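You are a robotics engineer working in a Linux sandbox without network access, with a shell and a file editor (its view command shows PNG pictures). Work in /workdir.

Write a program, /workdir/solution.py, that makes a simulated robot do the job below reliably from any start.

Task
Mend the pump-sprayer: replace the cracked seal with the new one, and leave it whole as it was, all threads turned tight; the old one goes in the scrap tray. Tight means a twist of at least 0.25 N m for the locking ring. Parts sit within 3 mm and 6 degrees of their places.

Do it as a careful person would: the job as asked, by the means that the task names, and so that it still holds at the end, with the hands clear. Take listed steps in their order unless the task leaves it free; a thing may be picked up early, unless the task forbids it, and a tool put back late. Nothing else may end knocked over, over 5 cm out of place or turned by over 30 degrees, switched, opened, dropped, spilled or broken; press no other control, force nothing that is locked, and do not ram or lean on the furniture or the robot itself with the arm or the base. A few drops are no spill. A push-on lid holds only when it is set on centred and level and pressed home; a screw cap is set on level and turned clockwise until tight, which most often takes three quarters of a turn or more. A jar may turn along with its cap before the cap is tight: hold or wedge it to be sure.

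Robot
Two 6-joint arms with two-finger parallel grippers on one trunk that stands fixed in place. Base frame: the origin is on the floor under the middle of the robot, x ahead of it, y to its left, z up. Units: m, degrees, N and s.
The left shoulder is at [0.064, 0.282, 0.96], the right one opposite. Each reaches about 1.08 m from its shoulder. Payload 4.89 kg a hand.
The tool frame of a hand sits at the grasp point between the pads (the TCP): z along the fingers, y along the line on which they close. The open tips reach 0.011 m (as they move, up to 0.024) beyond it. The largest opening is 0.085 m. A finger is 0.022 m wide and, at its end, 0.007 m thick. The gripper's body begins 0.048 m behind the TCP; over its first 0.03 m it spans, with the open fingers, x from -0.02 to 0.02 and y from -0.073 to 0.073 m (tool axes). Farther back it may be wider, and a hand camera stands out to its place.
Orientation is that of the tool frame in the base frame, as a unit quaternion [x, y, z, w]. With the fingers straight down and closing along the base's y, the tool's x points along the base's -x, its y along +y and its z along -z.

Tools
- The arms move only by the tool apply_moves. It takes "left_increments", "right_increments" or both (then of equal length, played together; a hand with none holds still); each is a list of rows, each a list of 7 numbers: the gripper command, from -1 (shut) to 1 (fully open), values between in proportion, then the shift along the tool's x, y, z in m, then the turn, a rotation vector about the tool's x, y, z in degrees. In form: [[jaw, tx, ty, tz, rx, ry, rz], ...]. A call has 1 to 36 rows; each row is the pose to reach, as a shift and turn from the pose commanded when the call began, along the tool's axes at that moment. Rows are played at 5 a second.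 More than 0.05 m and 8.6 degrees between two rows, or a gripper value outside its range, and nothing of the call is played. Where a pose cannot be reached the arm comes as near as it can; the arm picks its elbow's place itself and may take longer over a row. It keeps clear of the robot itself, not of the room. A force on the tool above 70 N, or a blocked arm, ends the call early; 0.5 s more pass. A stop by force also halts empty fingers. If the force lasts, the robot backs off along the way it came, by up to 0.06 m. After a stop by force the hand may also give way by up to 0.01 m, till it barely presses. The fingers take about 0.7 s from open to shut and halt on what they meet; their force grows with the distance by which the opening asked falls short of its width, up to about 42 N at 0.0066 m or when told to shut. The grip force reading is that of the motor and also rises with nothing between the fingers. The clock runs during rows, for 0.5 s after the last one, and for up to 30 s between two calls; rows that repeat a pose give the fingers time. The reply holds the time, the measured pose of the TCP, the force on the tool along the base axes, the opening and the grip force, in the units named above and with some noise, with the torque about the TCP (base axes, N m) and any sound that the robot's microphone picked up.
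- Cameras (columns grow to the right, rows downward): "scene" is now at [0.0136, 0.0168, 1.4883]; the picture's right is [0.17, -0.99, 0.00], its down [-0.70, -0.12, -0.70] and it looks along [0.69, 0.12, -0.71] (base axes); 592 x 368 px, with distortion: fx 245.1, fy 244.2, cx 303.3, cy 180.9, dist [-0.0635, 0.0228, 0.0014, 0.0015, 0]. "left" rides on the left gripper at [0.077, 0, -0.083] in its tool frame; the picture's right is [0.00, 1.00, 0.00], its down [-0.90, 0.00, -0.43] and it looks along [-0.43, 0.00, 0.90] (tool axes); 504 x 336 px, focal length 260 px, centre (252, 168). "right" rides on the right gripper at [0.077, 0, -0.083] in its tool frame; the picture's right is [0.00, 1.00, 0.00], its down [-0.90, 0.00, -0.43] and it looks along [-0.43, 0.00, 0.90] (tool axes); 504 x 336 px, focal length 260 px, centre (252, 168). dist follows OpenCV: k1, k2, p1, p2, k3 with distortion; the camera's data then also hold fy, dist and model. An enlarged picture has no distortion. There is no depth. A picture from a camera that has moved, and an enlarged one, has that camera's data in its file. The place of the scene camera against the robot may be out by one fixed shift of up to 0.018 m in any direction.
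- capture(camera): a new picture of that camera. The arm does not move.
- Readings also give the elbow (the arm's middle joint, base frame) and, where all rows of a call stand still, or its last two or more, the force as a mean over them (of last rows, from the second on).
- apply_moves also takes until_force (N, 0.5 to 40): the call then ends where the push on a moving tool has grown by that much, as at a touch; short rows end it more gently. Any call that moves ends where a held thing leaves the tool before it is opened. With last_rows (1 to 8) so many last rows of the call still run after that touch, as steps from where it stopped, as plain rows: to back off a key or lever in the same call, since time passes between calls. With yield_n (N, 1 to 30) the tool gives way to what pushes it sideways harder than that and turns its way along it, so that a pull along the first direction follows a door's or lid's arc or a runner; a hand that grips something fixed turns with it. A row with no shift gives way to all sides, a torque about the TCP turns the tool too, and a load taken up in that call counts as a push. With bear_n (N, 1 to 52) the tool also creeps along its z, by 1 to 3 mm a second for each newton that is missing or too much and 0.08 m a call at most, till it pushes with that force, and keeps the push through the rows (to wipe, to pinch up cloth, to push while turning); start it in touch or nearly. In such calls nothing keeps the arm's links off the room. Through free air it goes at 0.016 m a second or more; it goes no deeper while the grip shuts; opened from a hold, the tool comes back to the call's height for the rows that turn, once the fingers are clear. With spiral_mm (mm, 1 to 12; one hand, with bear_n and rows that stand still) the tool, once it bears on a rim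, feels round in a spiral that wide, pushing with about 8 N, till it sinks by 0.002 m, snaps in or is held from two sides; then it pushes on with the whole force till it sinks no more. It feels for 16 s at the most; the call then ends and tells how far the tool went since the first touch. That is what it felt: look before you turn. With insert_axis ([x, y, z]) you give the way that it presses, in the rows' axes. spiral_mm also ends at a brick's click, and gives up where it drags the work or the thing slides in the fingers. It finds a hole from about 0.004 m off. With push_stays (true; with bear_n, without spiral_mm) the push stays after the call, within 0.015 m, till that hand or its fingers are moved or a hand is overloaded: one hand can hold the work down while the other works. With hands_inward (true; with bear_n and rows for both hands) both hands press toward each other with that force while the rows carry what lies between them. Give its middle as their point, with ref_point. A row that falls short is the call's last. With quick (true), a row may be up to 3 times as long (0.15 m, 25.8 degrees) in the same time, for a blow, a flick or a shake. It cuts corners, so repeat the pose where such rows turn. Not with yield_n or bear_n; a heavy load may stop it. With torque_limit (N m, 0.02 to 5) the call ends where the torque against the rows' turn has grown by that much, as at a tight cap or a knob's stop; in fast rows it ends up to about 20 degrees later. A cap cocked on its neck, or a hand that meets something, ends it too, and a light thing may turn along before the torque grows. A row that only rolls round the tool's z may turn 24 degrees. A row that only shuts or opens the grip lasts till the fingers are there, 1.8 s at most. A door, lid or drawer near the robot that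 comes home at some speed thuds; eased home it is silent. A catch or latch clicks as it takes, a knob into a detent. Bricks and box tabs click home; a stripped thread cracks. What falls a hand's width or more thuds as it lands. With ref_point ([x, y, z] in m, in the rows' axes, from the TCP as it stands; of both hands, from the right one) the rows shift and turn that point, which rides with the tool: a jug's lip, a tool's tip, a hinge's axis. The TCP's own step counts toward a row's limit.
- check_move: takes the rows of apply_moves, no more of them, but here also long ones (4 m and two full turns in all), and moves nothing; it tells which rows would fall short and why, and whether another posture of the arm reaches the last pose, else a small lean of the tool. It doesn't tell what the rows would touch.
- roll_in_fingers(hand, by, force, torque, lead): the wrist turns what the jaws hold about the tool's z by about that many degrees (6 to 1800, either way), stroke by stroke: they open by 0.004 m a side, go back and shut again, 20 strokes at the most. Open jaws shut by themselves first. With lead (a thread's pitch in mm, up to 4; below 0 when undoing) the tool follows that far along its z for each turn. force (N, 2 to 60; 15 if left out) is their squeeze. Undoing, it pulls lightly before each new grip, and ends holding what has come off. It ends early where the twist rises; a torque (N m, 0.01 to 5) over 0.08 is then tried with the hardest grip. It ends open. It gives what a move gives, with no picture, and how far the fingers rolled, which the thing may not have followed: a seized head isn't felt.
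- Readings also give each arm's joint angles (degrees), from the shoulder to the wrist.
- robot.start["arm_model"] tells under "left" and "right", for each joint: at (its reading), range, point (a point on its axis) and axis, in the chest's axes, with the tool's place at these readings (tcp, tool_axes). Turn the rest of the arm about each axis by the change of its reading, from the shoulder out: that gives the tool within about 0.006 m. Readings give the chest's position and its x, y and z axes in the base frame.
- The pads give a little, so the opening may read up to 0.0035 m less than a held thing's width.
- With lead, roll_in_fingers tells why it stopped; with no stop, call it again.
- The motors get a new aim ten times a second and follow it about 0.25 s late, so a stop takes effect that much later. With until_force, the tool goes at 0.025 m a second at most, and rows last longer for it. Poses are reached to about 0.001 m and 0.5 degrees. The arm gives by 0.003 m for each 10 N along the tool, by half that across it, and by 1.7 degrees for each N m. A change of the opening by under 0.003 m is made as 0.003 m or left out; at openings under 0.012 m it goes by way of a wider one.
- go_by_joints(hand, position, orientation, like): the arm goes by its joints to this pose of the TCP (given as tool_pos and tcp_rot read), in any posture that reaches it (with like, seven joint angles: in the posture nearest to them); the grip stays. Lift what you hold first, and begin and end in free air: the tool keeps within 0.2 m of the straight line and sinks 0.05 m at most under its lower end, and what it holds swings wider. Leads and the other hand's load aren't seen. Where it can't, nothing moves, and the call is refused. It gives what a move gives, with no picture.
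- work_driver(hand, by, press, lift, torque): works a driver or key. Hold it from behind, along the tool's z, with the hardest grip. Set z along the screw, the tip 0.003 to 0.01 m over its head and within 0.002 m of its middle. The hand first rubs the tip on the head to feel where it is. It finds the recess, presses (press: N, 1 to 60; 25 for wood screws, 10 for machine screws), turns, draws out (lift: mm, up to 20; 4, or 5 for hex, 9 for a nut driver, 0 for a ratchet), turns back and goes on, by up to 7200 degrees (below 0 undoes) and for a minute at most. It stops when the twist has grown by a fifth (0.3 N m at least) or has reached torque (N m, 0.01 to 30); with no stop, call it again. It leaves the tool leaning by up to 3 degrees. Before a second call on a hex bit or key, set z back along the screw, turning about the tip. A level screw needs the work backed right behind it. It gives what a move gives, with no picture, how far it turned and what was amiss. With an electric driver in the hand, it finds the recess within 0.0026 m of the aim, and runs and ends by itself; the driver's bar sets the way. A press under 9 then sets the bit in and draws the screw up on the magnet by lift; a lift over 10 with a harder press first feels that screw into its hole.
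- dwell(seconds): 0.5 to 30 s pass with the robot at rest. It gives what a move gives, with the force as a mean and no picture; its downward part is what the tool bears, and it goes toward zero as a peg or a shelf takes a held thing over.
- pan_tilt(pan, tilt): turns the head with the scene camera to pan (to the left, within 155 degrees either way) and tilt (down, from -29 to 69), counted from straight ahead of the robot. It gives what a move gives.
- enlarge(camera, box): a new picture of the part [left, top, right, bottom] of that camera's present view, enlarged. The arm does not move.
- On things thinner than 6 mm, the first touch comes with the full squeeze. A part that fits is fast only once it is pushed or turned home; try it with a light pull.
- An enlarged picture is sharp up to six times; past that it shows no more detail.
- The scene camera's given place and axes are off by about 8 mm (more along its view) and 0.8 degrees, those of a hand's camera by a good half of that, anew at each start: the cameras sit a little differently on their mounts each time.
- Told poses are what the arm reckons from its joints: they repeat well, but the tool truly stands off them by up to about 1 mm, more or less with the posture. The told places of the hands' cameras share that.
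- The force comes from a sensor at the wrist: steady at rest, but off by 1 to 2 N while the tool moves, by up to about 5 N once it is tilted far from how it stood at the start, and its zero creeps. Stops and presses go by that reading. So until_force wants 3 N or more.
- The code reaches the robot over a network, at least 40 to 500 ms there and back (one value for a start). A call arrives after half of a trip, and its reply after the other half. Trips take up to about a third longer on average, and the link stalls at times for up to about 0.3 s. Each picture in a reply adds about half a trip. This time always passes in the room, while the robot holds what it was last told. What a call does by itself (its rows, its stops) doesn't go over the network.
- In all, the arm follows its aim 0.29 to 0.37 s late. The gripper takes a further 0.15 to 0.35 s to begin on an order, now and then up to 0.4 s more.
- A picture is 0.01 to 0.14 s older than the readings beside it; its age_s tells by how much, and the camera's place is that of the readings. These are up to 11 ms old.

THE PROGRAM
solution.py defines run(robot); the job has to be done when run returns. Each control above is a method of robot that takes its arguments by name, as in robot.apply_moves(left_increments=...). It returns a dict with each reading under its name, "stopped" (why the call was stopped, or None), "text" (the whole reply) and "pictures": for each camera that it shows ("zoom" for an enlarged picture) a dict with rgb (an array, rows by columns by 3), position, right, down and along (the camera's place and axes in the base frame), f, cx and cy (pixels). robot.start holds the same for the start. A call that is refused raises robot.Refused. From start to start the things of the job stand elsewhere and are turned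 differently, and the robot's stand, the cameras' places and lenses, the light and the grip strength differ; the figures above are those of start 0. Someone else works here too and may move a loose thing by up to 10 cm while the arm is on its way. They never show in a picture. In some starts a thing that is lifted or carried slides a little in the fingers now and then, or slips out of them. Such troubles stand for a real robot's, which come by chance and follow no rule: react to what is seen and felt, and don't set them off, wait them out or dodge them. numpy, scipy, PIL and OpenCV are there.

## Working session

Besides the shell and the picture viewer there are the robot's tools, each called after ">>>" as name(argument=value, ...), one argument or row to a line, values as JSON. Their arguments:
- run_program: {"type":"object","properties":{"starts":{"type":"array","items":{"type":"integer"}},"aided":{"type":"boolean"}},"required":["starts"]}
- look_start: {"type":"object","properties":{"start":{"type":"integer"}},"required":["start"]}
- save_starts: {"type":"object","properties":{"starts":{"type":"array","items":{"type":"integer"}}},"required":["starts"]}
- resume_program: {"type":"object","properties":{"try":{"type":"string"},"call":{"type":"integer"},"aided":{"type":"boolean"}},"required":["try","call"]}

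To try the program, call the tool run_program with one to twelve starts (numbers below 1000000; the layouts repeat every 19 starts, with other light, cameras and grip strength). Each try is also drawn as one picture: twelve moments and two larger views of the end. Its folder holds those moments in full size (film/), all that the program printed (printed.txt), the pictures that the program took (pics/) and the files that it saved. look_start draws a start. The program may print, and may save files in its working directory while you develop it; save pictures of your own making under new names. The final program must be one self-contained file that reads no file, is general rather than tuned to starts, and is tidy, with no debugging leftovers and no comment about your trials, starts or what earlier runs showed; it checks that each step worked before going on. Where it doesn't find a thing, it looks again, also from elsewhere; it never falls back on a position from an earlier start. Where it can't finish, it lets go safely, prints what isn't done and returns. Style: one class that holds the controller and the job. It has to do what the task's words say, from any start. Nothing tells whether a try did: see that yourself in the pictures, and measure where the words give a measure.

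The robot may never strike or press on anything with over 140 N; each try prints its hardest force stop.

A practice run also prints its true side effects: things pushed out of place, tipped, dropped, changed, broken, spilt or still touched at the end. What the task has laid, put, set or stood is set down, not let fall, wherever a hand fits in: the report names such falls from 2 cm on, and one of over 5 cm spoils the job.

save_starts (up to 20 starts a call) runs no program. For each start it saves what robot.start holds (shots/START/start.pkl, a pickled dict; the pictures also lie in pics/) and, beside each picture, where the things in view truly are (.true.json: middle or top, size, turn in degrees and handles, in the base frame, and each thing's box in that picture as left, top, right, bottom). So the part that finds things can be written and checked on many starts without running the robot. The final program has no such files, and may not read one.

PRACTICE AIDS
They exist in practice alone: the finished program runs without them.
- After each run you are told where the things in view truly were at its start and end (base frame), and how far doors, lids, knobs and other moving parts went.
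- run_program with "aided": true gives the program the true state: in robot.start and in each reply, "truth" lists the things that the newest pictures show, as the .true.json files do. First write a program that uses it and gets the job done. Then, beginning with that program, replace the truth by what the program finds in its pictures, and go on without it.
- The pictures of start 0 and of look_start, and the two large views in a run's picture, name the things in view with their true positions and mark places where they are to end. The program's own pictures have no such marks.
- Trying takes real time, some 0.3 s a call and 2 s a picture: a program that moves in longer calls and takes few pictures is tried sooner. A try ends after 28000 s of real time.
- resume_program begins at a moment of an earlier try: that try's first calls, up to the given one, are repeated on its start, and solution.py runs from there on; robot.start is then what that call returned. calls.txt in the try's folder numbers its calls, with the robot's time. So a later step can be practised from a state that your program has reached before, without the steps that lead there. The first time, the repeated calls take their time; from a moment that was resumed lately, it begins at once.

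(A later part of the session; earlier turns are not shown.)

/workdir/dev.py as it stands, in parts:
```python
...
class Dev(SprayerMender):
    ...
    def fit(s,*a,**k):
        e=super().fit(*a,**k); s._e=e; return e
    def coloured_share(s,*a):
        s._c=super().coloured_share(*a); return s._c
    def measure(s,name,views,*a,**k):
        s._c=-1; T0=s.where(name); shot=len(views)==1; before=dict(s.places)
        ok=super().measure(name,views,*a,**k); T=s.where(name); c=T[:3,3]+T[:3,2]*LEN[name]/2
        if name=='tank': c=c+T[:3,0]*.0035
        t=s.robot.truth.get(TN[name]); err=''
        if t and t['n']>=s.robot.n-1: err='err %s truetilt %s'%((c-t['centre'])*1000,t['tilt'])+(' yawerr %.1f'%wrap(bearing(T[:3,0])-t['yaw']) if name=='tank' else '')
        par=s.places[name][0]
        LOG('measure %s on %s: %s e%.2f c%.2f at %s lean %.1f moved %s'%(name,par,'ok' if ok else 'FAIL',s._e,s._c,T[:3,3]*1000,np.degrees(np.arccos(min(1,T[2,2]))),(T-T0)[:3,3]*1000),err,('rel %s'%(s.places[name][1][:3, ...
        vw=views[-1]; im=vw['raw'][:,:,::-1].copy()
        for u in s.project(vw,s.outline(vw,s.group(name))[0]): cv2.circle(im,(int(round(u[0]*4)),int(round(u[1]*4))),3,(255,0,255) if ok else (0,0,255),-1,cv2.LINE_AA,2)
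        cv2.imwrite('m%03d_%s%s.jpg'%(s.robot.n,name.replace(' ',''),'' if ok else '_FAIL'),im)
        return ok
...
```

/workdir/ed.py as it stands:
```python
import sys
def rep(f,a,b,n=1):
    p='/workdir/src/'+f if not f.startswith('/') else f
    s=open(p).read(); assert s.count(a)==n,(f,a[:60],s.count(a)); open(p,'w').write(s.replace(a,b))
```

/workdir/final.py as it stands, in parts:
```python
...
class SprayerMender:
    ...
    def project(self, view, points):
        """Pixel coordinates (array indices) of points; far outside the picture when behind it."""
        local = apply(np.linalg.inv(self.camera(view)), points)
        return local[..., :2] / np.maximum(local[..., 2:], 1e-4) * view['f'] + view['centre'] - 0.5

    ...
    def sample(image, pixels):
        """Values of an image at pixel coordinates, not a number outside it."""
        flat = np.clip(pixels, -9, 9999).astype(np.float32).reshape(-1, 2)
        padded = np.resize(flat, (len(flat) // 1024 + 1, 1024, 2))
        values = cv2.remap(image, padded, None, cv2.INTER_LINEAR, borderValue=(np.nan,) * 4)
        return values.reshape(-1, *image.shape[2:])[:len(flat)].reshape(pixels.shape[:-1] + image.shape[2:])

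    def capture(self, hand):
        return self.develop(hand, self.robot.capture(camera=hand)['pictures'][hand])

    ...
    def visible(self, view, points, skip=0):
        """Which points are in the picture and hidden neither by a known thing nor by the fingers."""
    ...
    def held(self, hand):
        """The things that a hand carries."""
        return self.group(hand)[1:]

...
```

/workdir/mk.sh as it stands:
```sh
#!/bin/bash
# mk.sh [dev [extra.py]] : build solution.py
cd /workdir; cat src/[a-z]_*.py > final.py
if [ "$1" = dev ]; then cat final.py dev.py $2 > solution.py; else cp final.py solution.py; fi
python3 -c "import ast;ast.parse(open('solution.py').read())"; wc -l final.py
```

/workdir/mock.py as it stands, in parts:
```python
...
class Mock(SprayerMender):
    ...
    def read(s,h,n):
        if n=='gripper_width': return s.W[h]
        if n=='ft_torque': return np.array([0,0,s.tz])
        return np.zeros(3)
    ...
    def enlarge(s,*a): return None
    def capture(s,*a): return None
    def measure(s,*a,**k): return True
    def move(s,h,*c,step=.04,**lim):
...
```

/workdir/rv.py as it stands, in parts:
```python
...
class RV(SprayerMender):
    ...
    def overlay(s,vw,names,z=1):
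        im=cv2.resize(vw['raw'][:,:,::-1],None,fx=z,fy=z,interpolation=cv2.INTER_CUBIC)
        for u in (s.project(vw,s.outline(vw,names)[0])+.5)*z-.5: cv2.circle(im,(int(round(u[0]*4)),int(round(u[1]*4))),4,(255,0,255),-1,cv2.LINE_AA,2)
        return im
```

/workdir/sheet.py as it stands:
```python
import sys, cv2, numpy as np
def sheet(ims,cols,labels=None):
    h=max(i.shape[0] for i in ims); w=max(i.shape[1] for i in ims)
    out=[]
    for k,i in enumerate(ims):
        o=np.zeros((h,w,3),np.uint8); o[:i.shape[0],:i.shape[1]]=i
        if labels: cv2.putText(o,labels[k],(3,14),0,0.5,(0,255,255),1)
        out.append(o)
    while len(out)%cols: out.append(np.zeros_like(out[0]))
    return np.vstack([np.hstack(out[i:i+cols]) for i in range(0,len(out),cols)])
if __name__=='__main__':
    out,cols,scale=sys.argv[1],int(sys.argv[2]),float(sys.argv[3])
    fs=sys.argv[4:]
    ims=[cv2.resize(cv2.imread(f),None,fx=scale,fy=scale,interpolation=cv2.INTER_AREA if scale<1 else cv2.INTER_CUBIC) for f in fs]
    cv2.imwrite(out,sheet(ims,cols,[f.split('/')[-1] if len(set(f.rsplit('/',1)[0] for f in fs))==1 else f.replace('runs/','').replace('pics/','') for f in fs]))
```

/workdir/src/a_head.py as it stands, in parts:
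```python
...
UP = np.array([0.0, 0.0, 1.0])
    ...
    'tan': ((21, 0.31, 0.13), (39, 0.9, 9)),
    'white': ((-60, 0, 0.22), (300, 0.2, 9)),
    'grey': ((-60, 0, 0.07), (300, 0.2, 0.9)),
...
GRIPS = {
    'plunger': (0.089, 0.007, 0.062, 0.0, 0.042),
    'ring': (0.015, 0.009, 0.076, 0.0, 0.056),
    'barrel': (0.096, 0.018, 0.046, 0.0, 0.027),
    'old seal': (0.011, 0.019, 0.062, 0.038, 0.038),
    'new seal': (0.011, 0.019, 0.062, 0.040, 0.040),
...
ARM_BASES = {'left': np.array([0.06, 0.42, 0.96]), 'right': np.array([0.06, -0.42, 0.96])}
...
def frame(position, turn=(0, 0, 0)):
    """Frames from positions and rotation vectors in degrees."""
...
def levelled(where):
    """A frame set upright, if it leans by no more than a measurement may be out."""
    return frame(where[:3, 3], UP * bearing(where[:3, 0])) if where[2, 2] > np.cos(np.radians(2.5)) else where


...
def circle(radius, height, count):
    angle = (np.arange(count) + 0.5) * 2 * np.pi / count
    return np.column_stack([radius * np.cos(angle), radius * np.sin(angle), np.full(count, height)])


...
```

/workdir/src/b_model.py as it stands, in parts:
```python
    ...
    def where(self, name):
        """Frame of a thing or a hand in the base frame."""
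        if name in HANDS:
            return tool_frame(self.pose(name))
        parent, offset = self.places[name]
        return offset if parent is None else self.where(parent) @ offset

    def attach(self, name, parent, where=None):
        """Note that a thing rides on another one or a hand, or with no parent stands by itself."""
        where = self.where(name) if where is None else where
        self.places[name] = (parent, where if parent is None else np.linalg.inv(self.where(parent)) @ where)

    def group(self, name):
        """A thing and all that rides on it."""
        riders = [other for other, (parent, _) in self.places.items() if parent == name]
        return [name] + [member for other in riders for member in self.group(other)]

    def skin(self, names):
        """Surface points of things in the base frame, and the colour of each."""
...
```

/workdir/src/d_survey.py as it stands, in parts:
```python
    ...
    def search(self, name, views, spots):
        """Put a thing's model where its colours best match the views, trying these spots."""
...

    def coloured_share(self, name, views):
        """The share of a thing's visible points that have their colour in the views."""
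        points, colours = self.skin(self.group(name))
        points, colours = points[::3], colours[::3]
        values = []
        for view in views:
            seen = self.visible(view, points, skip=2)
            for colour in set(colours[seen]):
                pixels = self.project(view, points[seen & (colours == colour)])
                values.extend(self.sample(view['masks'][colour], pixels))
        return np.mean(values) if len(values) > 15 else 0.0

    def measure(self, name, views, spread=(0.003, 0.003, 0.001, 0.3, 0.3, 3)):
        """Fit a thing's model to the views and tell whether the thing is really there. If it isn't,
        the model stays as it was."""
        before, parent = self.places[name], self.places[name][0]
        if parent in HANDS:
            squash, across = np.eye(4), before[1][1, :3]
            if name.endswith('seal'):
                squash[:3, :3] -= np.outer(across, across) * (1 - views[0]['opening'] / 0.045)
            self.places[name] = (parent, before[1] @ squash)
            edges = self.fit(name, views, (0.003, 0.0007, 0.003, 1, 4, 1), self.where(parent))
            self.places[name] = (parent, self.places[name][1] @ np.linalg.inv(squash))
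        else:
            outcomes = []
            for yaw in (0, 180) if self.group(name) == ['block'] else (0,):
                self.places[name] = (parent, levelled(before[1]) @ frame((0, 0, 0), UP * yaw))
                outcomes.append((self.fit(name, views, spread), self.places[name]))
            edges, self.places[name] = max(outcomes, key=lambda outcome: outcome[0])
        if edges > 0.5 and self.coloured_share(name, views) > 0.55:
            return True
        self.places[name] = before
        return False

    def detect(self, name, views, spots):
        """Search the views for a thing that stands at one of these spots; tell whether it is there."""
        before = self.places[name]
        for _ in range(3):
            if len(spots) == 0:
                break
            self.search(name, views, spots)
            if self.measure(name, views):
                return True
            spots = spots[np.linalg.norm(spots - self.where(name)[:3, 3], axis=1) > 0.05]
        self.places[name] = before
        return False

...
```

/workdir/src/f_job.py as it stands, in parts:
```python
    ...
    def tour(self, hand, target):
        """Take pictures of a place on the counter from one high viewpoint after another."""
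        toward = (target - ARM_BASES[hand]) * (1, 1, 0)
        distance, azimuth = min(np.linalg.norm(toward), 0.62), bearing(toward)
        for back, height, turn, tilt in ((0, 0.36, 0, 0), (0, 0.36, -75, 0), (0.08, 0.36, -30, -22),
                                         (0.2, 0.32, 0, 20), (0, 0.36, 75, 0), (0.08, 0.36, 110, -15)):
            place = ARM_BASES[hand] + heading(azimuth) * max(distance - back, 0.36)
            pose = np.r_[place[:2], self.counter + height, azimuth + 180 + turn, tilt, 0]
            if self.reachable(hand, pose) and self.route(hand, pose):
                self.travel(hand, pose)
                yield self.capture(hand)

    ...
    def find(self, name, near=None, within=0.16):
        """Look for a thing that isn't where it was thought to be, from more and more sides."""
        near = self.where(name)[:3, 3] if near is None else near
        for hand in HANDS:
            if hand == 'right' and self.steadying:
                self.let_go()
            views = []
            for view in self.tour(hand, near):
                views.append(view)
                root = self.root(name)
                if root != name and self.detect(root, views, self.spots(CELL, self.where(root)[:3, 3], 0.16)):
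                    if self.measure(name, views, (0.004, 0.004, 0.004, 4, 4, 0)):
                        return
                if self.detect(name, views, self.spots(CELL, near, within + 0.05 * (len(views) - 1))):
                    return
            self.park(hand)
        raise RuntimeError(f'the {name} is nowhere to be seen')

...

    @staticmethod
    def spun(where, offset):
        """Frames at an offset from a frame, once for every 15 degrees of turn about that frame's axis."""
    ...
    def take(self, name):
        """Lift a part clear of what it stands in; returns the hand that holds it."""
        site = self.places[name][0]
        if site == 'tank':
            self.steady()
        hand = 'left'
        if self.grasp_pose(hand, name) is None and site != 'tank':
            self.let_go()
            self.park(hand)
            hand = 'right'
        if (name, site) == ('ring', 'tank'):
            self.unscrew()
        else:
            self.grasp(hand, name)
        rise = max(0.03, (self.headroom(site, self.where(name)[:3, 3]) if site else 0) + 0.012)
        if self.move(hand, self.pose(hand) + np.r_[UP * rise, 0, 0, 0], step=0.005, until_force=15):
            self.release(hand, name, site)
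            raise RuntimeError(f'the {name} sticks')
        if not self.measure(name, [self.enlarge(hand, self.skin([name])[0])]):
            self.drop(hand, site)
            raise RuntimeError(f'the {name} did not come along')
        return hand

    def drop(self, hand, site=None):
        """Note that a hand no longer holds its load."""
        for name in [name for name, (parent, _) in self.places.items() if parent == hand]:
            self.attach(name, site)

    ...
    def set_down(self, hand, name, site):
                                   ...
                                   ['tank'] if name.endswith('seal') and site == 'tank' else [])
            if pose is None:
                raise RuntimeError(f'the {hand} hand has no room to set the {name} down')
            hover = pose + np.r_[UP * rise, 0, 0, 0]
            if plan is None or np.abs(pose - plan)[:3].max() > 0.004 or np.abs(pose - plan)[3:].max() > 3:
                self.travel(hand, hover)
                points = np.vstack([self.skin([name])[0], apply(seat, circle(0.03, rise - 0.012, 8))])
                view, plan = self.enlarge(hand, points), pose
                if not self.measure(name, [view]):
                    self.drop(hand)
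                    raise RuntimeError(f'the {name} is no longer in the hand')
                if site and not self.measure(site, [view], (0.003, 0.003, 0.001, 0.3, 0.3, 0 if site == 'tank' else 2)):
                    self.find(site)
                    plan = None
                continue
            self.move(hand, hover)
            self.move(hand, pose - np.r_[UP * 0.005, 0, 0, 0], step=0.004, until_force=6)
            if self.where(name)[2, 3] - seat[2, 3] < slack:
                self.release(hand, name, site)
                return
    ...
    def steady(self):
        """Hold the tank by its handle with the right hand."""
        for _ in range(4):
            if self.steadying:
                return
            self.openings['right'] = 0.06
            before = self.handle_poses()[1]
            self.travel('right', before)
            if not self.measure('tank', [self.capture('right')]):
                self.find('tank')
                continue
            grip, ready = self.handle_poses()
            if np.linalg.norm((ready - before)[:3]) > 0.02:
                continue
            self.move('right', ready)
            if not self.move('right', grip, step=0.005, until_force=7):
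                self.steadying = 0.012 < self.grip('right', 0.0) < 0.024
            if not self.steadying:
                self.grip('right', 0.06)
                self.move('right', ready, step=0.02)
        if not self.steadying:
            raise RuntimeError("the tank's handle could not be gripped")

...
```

>>> run_program(
  starts=[0],
  aided=true,
)

```text
start 0: the program ran to its end; ended at 575 s after 254 calls; force stops 0; side effects: none; picture: runs/018_start0/film.png
truly, at the start (base frame, m): pump sprayer tank middle [0.627, 0.055, 0.985], turned -60.0 degrees; new seal middle [0.535, 0.038, 0.917], turned 116.0 degrees; pump barrel middle [0.625, 0.058, 1.036], turned -60.0 degrees; pump plunger middle [0.625, 0.058, 1.069], turned -60.0 degrees; locking ring middle [0.625, 0.058, 1.061], turned -60.0 degrees; scrap top [0.411, 0.131, 0.914], turned -67.0 degrees; parts block middle [0.497, 0.257, 0.935], turned -45.0 degrees; scrap tray middle [0.411, 0.131, 0.922], turned -67.0 degrees; leaflet middle [0.766, 0.321, 1.043], turned -41.0 degrees
truly, at the end (base frame, m): pump sprayer tank middle [0.671, 0.062, 0.985], turned -75.0 degrees; new seal middle [0.535, 0.038, 0.917], turned 116.0 degrees; pump barrel middle [0.516, 0.275, 0.967], turned -45.0 degrees; pump plunger middle [0.477, 0.235, 0.964], turned -75.0 degrees; locking ring middle [0.595, -0.055, 0.925], turned -121.0 degrees; cracked seal middle [0.67, 0.065, 1.061], turned -70.0 degrees; scrap top [0.411, 0.131, 0.914], turned -67.0 degrees; parts block middle [0.497, 0.256, 0.935], turned -45.0 degrees
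truly, parts that move: sink unit cupboard door turns from 0 (shut) to 94 (open) degrees: 0 at the start, 0 to 0 on the way, 0 at the end
Trying again: the old seal did not come along.
Trying again: the old seal could not be gripped.
Trying again: the old seal could not be gripped.
Trying again: the old seal could not be gripped.
Trying again: the old seal could not be gripped.
Trying again: the old seal did not come along.
Stopped: the old seal did not come along. Not done: old seal to the tray, new seal to the tank, barrel to the tank, ring to the tank, plunger to the tank.
```

```bash
cd /workdir; sed -n '/transfer old seal/,$p' runs/018_start0/log.txt | cut -c1-210 | head -18; cd runs/018_start0; python3 ../../sheet.py /workdir/tmp/a.png 3 1 m12[1-9]*old*.jpg
```

```text
 127  343.2  > transfer old seal tray
 127  343.2   > take old seal
 127  343.2    > steady
 127  343.2    > grasp left old seal
 127  343.2     travel left [ 671.8   66.4 1128.4  211.     0.     0. ]
 129  348.3     measure tank on None: ok e0.76 c0.80 at [670.4  66.2 908.9] lean 0.1 moved [-0.7 -0.1 -0.5] err [-0.6  0.7 -1.1] truetilt 0 yawerr 1.0  
 129  348.3     measure old seal on tank: ok e0.90 c0.74 at [ 671.    66.9 1052.5] lean 0.4 moved [ 0.5  0.9 -0.4] err [-0.   0.9 -1.5] truetilt 0 rel [ -0.7   0.7 143.6] 
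 131  353.8     guarded left free short [ 0.1  0.3 -0.2] z 1082.3 F [-0.1  0.   0.2]
 132  353.8     measure tank on None: ok e0.76 c0.82 at [670.3  66.2 908.9] lean 0.2 moved [-0.1 -0.  -0. ] err [-0.6  0.6 -1.1] truetilt 0 yawerr 1.0  
 132  353.8     measure old seal on tank: ok e0.87 c0.71 at [ 671.3   66.8 1052.3] lean 0.4 moved [ 0.1  0.1 -0.2] err [ 0.2  0.8 -1.7] truetilt 0 rel [ -0.7   0.9 143.4] 
 133  356.8     grip left 0.038 -> 0.0389 N 2.4 F [-0.1 -0.3  1.4]
 134  359.4    guarded left free short [ 0.  -0.1 -0.6] z 1112.1 F [ 0.  -0.2 -0.5]
 135  359.4    measure old seal on left: FAIL e0.89 c0.43 at [ 671.3   66.7 1081.7] lean 0.4 moved [0. 0. 0.] err [ 1.2  0.7 -1.3] truetilt 0 rel [-0.1 -0.4 30.4] w 38.9 N 2.1
 135  359.4    RAISE take RuntimeError('the old seal did not come along')
 135  359.4   > take old seal
 135  359.4    > steady
 135  359.4    > grasp left old seal
 135  359.4     travel left [ 671.3   66.7 1156.7  211.1    0.    -0. ]
```

View /workdir/tmp/a.png

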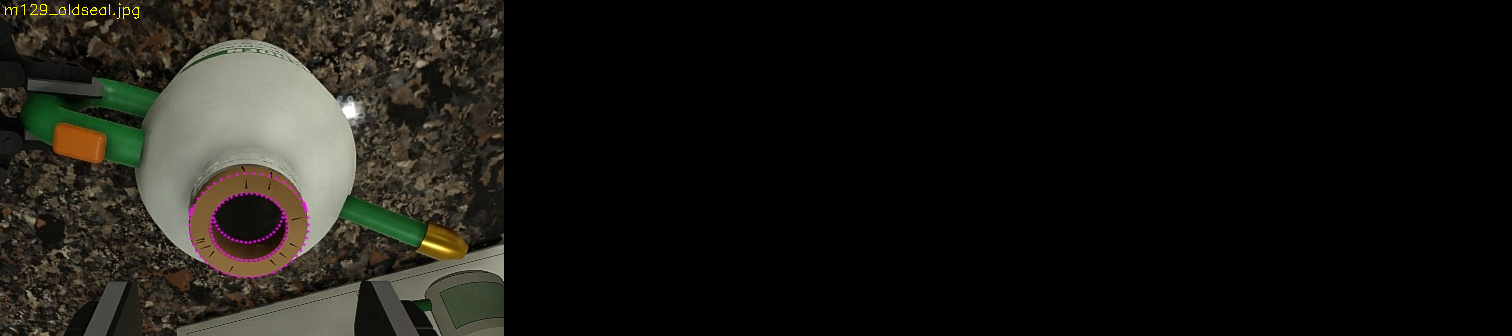

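```bash
cd /workdir; python3 - <<'E'
from ed import rep
s=open('src/d_survey.py').read()
a=s.index("    def coloured_share("); b=s.index("    def detect(")
s=s[:a]+'''    def coloured_share(self, name, views):
        """The share of a thing's visible points that have their colour within a millimetre in the views."""
        points, colours = self.skin(self.group(name))
        points, colours = points[::3], colours[::3]
        values = []
        for view in views:
            seen = self.visible(view, points, skip=2)
            for colour in set(colours[seen]):
                around = points[seen & (colours == colour), None] + circle(0.001, 0, 4)
                values.extend(np.nan_to_num(self.sample(view['masks'][colour], self.project(view, around))).max(1))
        return np.mean(values) if len(values) > 15 else 0.0

    def measure(self, name, views, spread=(0.003, 0.003, 0.001, 0.3, 0.3, 3)):
        """Fit a standing thing's model to the views and tell whether the thing is really there. If it
        isn't, the model stays as it was."""
        parent, offset = self.places[name]
        outcomes = []
        for yaw in (0, 180) if self.group(name) == ['block'] else (0,):
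            self.places[name] = (parent, levelled(offset) @ frame((0, 0, 0), UP * yaw))
            outcomes.append((self.fit(name, views, spread), self.places[name]))
        edges, self.places[name] = max(outcomes, key=lambda outcome: outcome[0])
        if edges > 0.5 and self.coloured_share(name, views) > 0.55:
            return True
        self.places[name] = (parent, offset)
        return False

    def measure_held(self, name, view):
        """Find how a part lies in the fingers, where it may have slid; tell whether that worked."""
        hand, offset = self.places[name]
        squash, across = np.eye(4), offset[1, :3]
        if name.endswith('seal'):
            squash[:3, :3] -= np.outer(across, across) * (1 - view['opening'] / 0.045)
        best = (0.5, offset)
        for slide, turn in ((0, 0), *itertools.product((-0.006, 0, 0.006), (-14, 0, 14))):
            grip = frame(UP * GRIPS[name][1])
            self.places[name] = (hand, grip @ frame(UP * slide, (0, turn, 0)) @ np.linalg.inv(grip) @ offset @ squash)
            edges = self.fit(name, [view], (0.003, 0.0007, 0.003, 1, 5, 1), self.where(hand) @ grip)
            if edges > best[0] and self.coloured_share(name, [view]) > 0.5:
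                best = (edges, self.places[name][1] @ np.linalg.inv(squash))
            if best[0] > 0.78:
                break
        self.places[name] = (hand, best[1])
        return best[0] > 0.5

'''+s[b:]
open('src/d_survey.py','w').write(s)
rep('e_motion.py','''    @staticmethod
    def fingertip(''','''    def gripping(self, hand):
        """Whether the fingers bear on something."""
        return self.read(hand, 'gripper_width') > 0.012 and self.read(hand, 'finger_force') > 0.7

    @staticmethod
    def fingertip(''')
rep('f_job.py',"""        if not self.measure(name, [self.enlarge(hand, self.skin([name])[0])]):
            self.drop(hand, site)
            raise RuntimeError(f'the {name} did not come along')
""","""        if not self.gripping(hand):
            self.drop(hand, site)
            raise RuntimeError(f'the {name} did not come along')
        self.measure_held(name, self.enlarge(hand, self.skin([name])[0]))
""")
rep('f_job.py',"""                if not self.measure(name, [view]):
                    self.drop(hand)
                    raise RuntimeError(f'the {name} is no longer in the hand')
""","""                if not self.gripping(hand):
                    self.drop(hand)
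                    raise RuntimeError(f'the {name} is no longer in the hand')
                self.measure_held(name, view)
""")
s=open('dev.py').read()
s=s.replace("""    def measure(s,name,views,*a,**k):
        s._c=-1; T0=s.where(name); shot=len(views)==1; before=dict(s.places)
        ok=super().measure(name,views,*a,**k); T=""","""    def measure(s,name,views,*a,**k):
        s._c=-1; T0=s.where(name); return s.report(name,views,T0,super().measure(name,views,*a,**k))
    def measure_held(s,name,view):
        s._c=-1; T0=s.where(name); return s.report(name,[view],T0,super().measure_held(name,view))
    def report(s,name,views,T0,ok):
        T=""").replace("e=super().fit(*a,**k); s._e=e; return e","e=super().fit(*a,**k); s._e=max(e,s._e); return e").replace("s._c=-1;","s._c=-1; s._e=0;").replace("    k=0\n","    k=0; _e=0\n")
open('dev.py','w').write(s)
E
sed -i 's/    def measure(s,\*a,\*\*k): return True/    def measure(s,*a,**k): return True\n    def measure_held(s,*a): return True\n    def gripping(s,h): return True/' mock.py
./mk.sh dev
```

```text
1331 final.py
```

>>> run_program(
  starts=[0],
  aided=true,
)

```text
start 0: the program ran to its end; ended at 162 s after 53 calls; force stops 0; side effects: none; picture: runs/019_start0/film.png
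truly, at the start (base frame, m): pump sprayer tank middle [0.627, 0.055, 0.985], turned -60.0 degrees; new seal middle [0.535, 0.038, 0.917], turned 116.0 degrees; pump barrel middle [0.625, 0.058, 1.036], turned -60.0 degrees; pump plunger middle [0.625, 0.058, 1.069], turned -60.0 degrees; locking ring middle [0.625, 0.058, 1.061], turned -60.0 degrees; scrap top [0.411, 0.131, 0.914], turned -67.0 degrees; parts block middle [0.497, 0.257, 0.935], turned -45.0 degrees; scrap tray middle [0.411, 0.131, 0.922], turned -67.0 degrees; leaflet middle [0.766, 0.321, 1.043], turned -41.0 degrees
truly, at the end (base frame, m): pump sprayer tank middle [0.672, 0.061, 0.985], turned -75.0 degrees; new seal middle [0.535, 0.038, 0.917], turned 116.0 degrees; pump barrel middle [0.671, 0.065, 1.036], turned -75.0 degrees; pump plunger middle [0.671, 0.065, 1.069], turned -75.0 degrees; locking ring middle [0.671, 0.065, 1.061], turned -75.0 degrees; scrap top [0.411, 0.131, 0.914], turned -67.0 degrees; parts block middle [0.497, 0.257, 0.935], turned -45.0 degrees
Trying again: there is no clear way for the right hand.
Trying again: there is no clear way for the right hand.
Trying again: there is no clear way for the right hand.
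Trying again: there is no clear way for the right hand.
Trying again: there is no clear way for the right hand.
Trying again: there is no clear way for the right hand.
Stopped: there is no clear way for the right hand. Not done: plunger to the block, ring to the counter, barrel to the block, old seal to the tray, new seal to the tank, barrel to the tank, ring to the tank, plunger to the tank.
```

```bash
cd /workdir; sed -n '/> make_room/,$p' runs/019_start0/log.txt | cut -c1-210 | head -48; cd runs/019_start0; python3 ../../sheet.py /workdir/tmp/a.png 3 1 $(ls m04[5-9]*.jpg m05*.jpg | head -6)
```

```text
  32   84.5  > make_room
  32   84.5   > shift_tank
  32   84.5    travel left [ 360.  420. 1300.  180.    0.    0.]
  33  105.1    > grasp right tank
  33  105.1     travel right [ 624.7   59.1 1151.7  179.9    0.     0. ]
  35  112.0     measure tank on None: ok e0.80 c0.92 at [624.9  58.5 911. ] lean 0.2 moved [ 0.2 -0.6  0.4] err [-0.6  0.3  1. ] truetilt 0 yawerr -0.1  
  35  112.0     travel right [ 622.1   58.5 1151.8  179.9   10.     0. ]
  37  114.7     measure tank on None: ok e0.84 c0.95 at [624.6  58.4 911. ] lean 0.1 moved [-0.3 -0.1 -0. ] err [-0.7  0.2  1. ] truetilt 0 yawerr -0.1  
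  39  121.6     guarded right free short [0.2 0.  0.2] z 1081.9 F [-0.1  0.4  0.5]
  40  121.6     measure tank on None: ok e0.74 c0.94 at [624.   58.1 911. ] lean 0.1 moved [-0.6 -0.3  0.1] err [-1.2 -0.   1. ] truetilt 0 yawerr -0.1  
  41  124.6     grip right 0.0 -> 0.0568 N 41.0 F [-0.2 -2.1  1. ]
  44  131.8    guarded right stop short [ 0.4 -0.4  8.1] z 1081.6 F [ 0.  -0.6 -1.5]
  44  131.8    > release right tank None
  45  134.0     grip right 0.078 -> 0.0789 N 0.0 F [0.  0.1 0.6]
  47  136.1    measure tank on None: ok e0.79 c0.94 at [669.7  64.7 911.4] lean 0.3 moved [-1.2  0.   0.8] err [-1.   0.5  1.4] truetilt 0 yawerr 0.1  
  47  136.1  > transfer plunger block
  47  136.1   > take plunger
  47  136.1    > steady
  47  136.1     travel right [ 712.4  -90.8 1029.6  284.7   54.9   -0.6]
  49  143.7     measure tank on None: FAIL e0.47 c-1.00 at [669.7  64.7 911.4] lean 0.3 moved [0. 0. 0.] err [-1.   0.5  1.4] truetilt 0 yawerr 0.1  
  49  143.7     > find tank
  49  143.7      travel left [ 595.7  107.8 1269.3  149.8    0.     0. ]
  51  148.6      > detect tank
  51  148.6       measure tank on None: FAIL e0.20 c-1.00 at [646.5 106.1 909.3] lean 0.0 moved [0. 0. 0.] err [-28.2  47.3  -0.7] truetilt 0 yawerr -144.0  
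  51  148.6       measure tank on None: FAIL e0.07 c-1.00 at [598.8 145.4 909.3] lean 0.0 moved [0. 0. 0.] err [-74.8  81.3  -0.7] truetilt 0 yawerr -42.9  
  51  148.6       measure tank on None: ok e0.80 c0.88 at [670.6  65.6 909.8] lean 0.2 moved [1.6 0.7 0.5] err [ 1.2  2.1 -0.2] truetilt 0 yawerr 26.4  
  51  148.6     travel right [ 777.7  -55.3 1027.8  311.1   55.1   -0.4]
  51  148.6     RAISE steady RuntimeError('there is no clear way for the right hand')
  51  148.6    RAISE take RuntimeError('there is no clear way for the right hand')
  51  148.6   > take plunger
  51  148.6    > steady
  51  148.6     travel right [ 777.7  -55.3 1027.8  311.1   55.1   -0.4]
  51  148.6     RAISE steady RuntimeError('there is no clear way for the right hand')
  51  148.6    RAISE take RuntimeError('there is no clear way for the right hand')
  51  148.6   > take plunger
  51  148.6    > steady
  51  148.6     travel right [ 777.7  -55.3 1027.8  311.1   55.1   -0.4]
  51  148.6     RAISE steady RuntimeError('there is no clear way for the right hand')
  51  148.6    RAISE take RuntimeError('there is no clear way for the right hand')
  51  148.6   > take plunger
  51  148.6    > steady
  51  148.6     travel right [ 777.7  -55.3 1027.8  311.1   55.1   -0.4]
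  51  148.6     RAISE steady RuntimeError('there is no clear way for the right hand')
  51  148.6    RAISE take RuntimeError('there is no clear way for the right hand')
  51  148.6   > take plunger
  51  148.6    > steady
  51  148.6     travel right [ 777.7  -55.3 1027.8  311.1   55.1   -0.4]
  51  148.6     RAISE steady RuntimeError('there is no clear way for the right hand')
```

View /workdir/tmp/a.png

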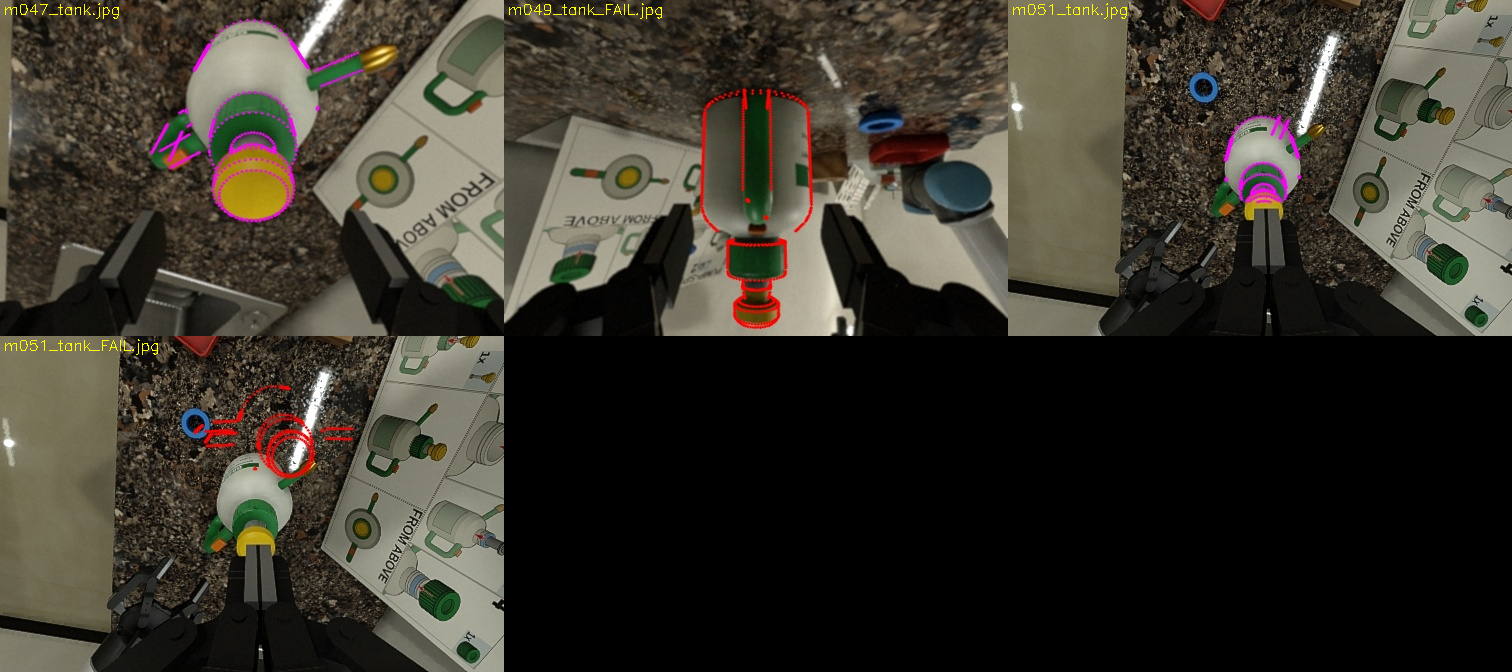

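```bash
cd /workdir; cat > /tmp/t.py <<'E'
import sys; sys.path.insert(0,'/workdir')
from rv import *
r=RV('runs/019_start0',49); v=r.view('right',49,0.06); ims=[]
r.attach('tank',None,frame((0.6707,0.0645,0.91),UP*-75)); ims.append(r.overlay(v,r.group('tank'),3)[200:,520:1000])
for sp in ((0.003,0.003,0.001,.3,.3,3),(0.003,0.003,0.003,1,1,3)):
    r.attach('tank',None,frame((0.6707,0.0645,0.91),UP*-75))
    print(r.fit('tank',[v],sp),r.where('tank')[:3,3]*1000,r.where('tank')[:3,2]*57,r.coloured_share('tank',[v])); ims.append(r.overlay(v,r.group('tank'),3)[200:,520:1000])
cv2.imwrite('tmp/a.png',np.hstack(ims))
E
python3 /tmp/t.py
```

```text
0.4714285714285714 [670.6  63.1 909.6] [-0.1 -0.1 57. ] 0.71544164
0.45714285714285713 [670.8  62.9 909.4] [-0.2 -0.3 57. ] 0.709507
```

View /workdir/tmp/a.png

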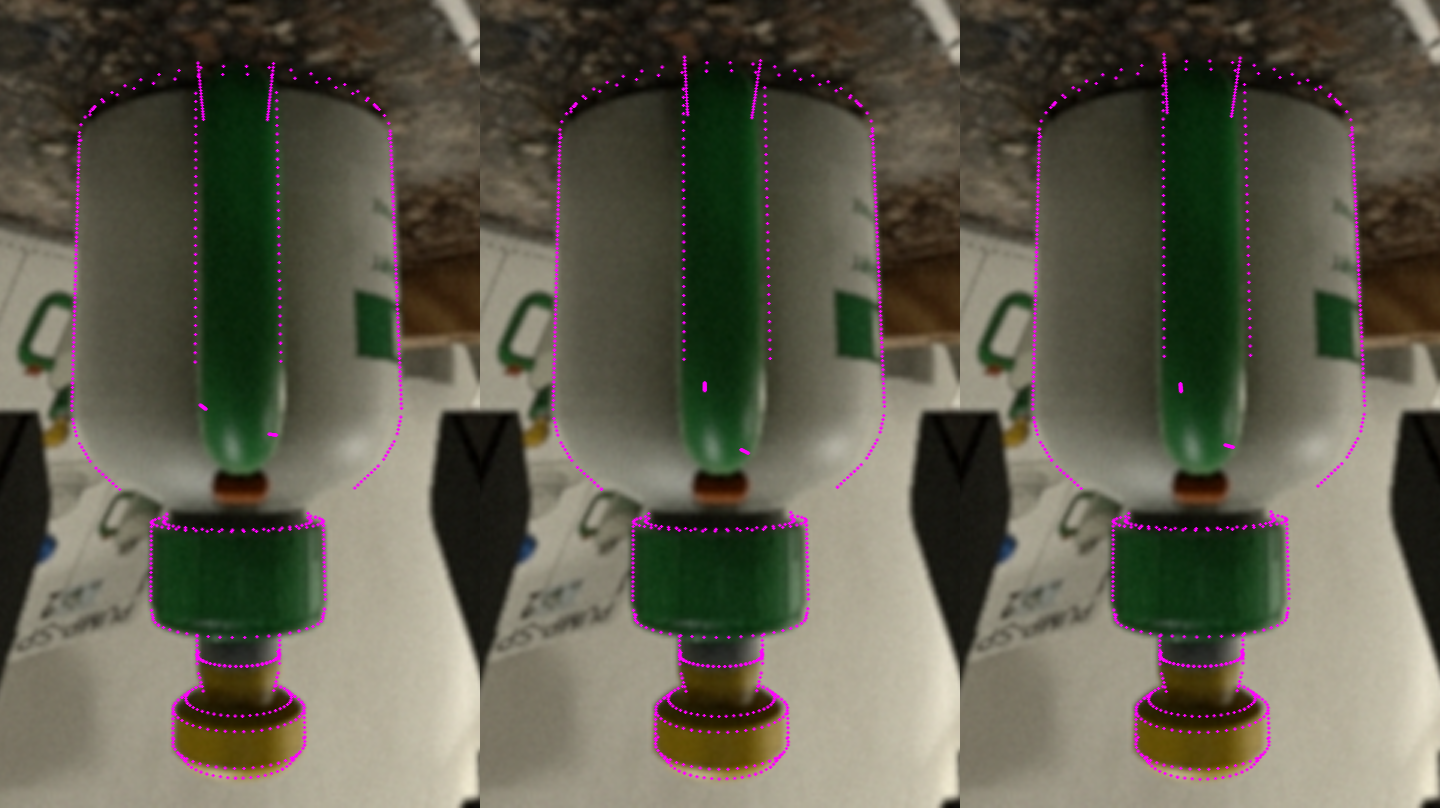

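```bash
cd /workdir; python3 - <<'E'
from ed import rep
rep('d_survey.py',"spread=(0.003, 0.003, 0.001, 0.3, 0.3, 3)):","spread=(0.003, 0.003, 0.001, 0.3, 0.3, 3), least=0.5):")
rep('d_survey.py',"        if edges > 0.5 and self.col","        if edges > least and self.col")
rep('d_survey.py',"""            if self.measure(name, views):
                return True
            spots = spots[np.linalg.norm(spots - self.where(name)[:3, 3], axis=1) > 0.05]""","""            self.fit(name, views, (0.003, 0.003, 0.001, 0.3, 0.3, 3))
            self.search(name, views, self.where(name)[None, :3, 3])
            if self.measure(name, views):
                return True
            spots = spots[np.linalg.norm(spots - self.where(name)[:3, 3], axis=1) > 0.04]""")
rep('f_job.py',"""        toward = (target - ARM_BASES[hand]) * (1, 1, 0)
""","""        if not self.held(hand):
            self.openings[hand] = 0.085
        toward = (target - ARM_BASES[hand]) * (1, 1, 0)
""")
rep('f_job.py',"""                views.append(view)
                root = self.root(name)
""","""                views.append(view)
                if len(views) < 2:
                    continue
                root = self.root(name)
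""")
rep('f_job.py',"within + 0.05 * (len(views) - 1)","within + 0.05 * (len(views) - 2)")
rep('f_job.py',"if not self.measure('tank', [self.capture('right')]):","if not self.measure('tank', [self.capture('right')], (0.0015, 0.0015, 0.001, 0, 0, 1), least=0.33):")
rep('a_head.py',"'white': ((-60, 0, 0.22), (300, 0.2, 9)),","'white': ((-60, 0, 0.22), (300, 0.26, 9)),")
E
./mk.sh dev
```

```text
1337 final.py
```

>>> run_program(
  starts=[0],
  aided=true,
)

```text
start 0: the program ran to its end; ended at 758 s after 278 calls; force stops 0; side effects: none; picture: runs/020_start0/film.png
truly, at the start (base frame, m): pump sprayer tank middle [0.627, 0.055, 0.985], turned -60.0 degrees; new seal middle [0.535, 0.038, 0.917], turned 116.0 degrees; pump barrel middle [0.625, 0.058, 1.036], turned -60.0 degrees; pump plunger middle [0.625, 0.058, 1.069], turned -60.0 degrees; locking ring middle [0.625, 0.058, 1.061], turned -60.0 degrees; scrap top [0.411, 0.131, 0.914], turned -67.0 degrees; parts block middle [0.497, 0.257, 0.935], turned -45.0 degrees; scrap tray middle [0.411, 0.131, 0.922], turned -67.0 degrees; leaflet middle [0.766, 0.321, 1.043], turned -41.0 degrees
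truly, at the end (base frame, m): pump sprayer tank middle [0.625, 0.055, 0.985], turned -61.0 degrees; pump barrel middle [0.624, 0.058, 1.036], turned -32.0 degrees; pump plunger middle [0.623, 0.058, 1.069], turned -61.0 degrees; locking ring middle [0.624, 0.058, 1.061], turned -13.0 degrees; cracked seal middle [0.411, 0.131, 0.921], turned -52.0 degrees; scrap top [0.41, 0.131, 0.914], turned -66.0 degrees; parts block middle [0.497, 0.257, 0.935], turned -45.0 degrees
truly, parts that move: sink unit cupboard door turns from 0 (shut) to 94 (open) degrees: 0 at the start, 0 to 0 on the way, 0 at the end
The sprayer has its new seal and is whole again; the old seal is in the tray.
```

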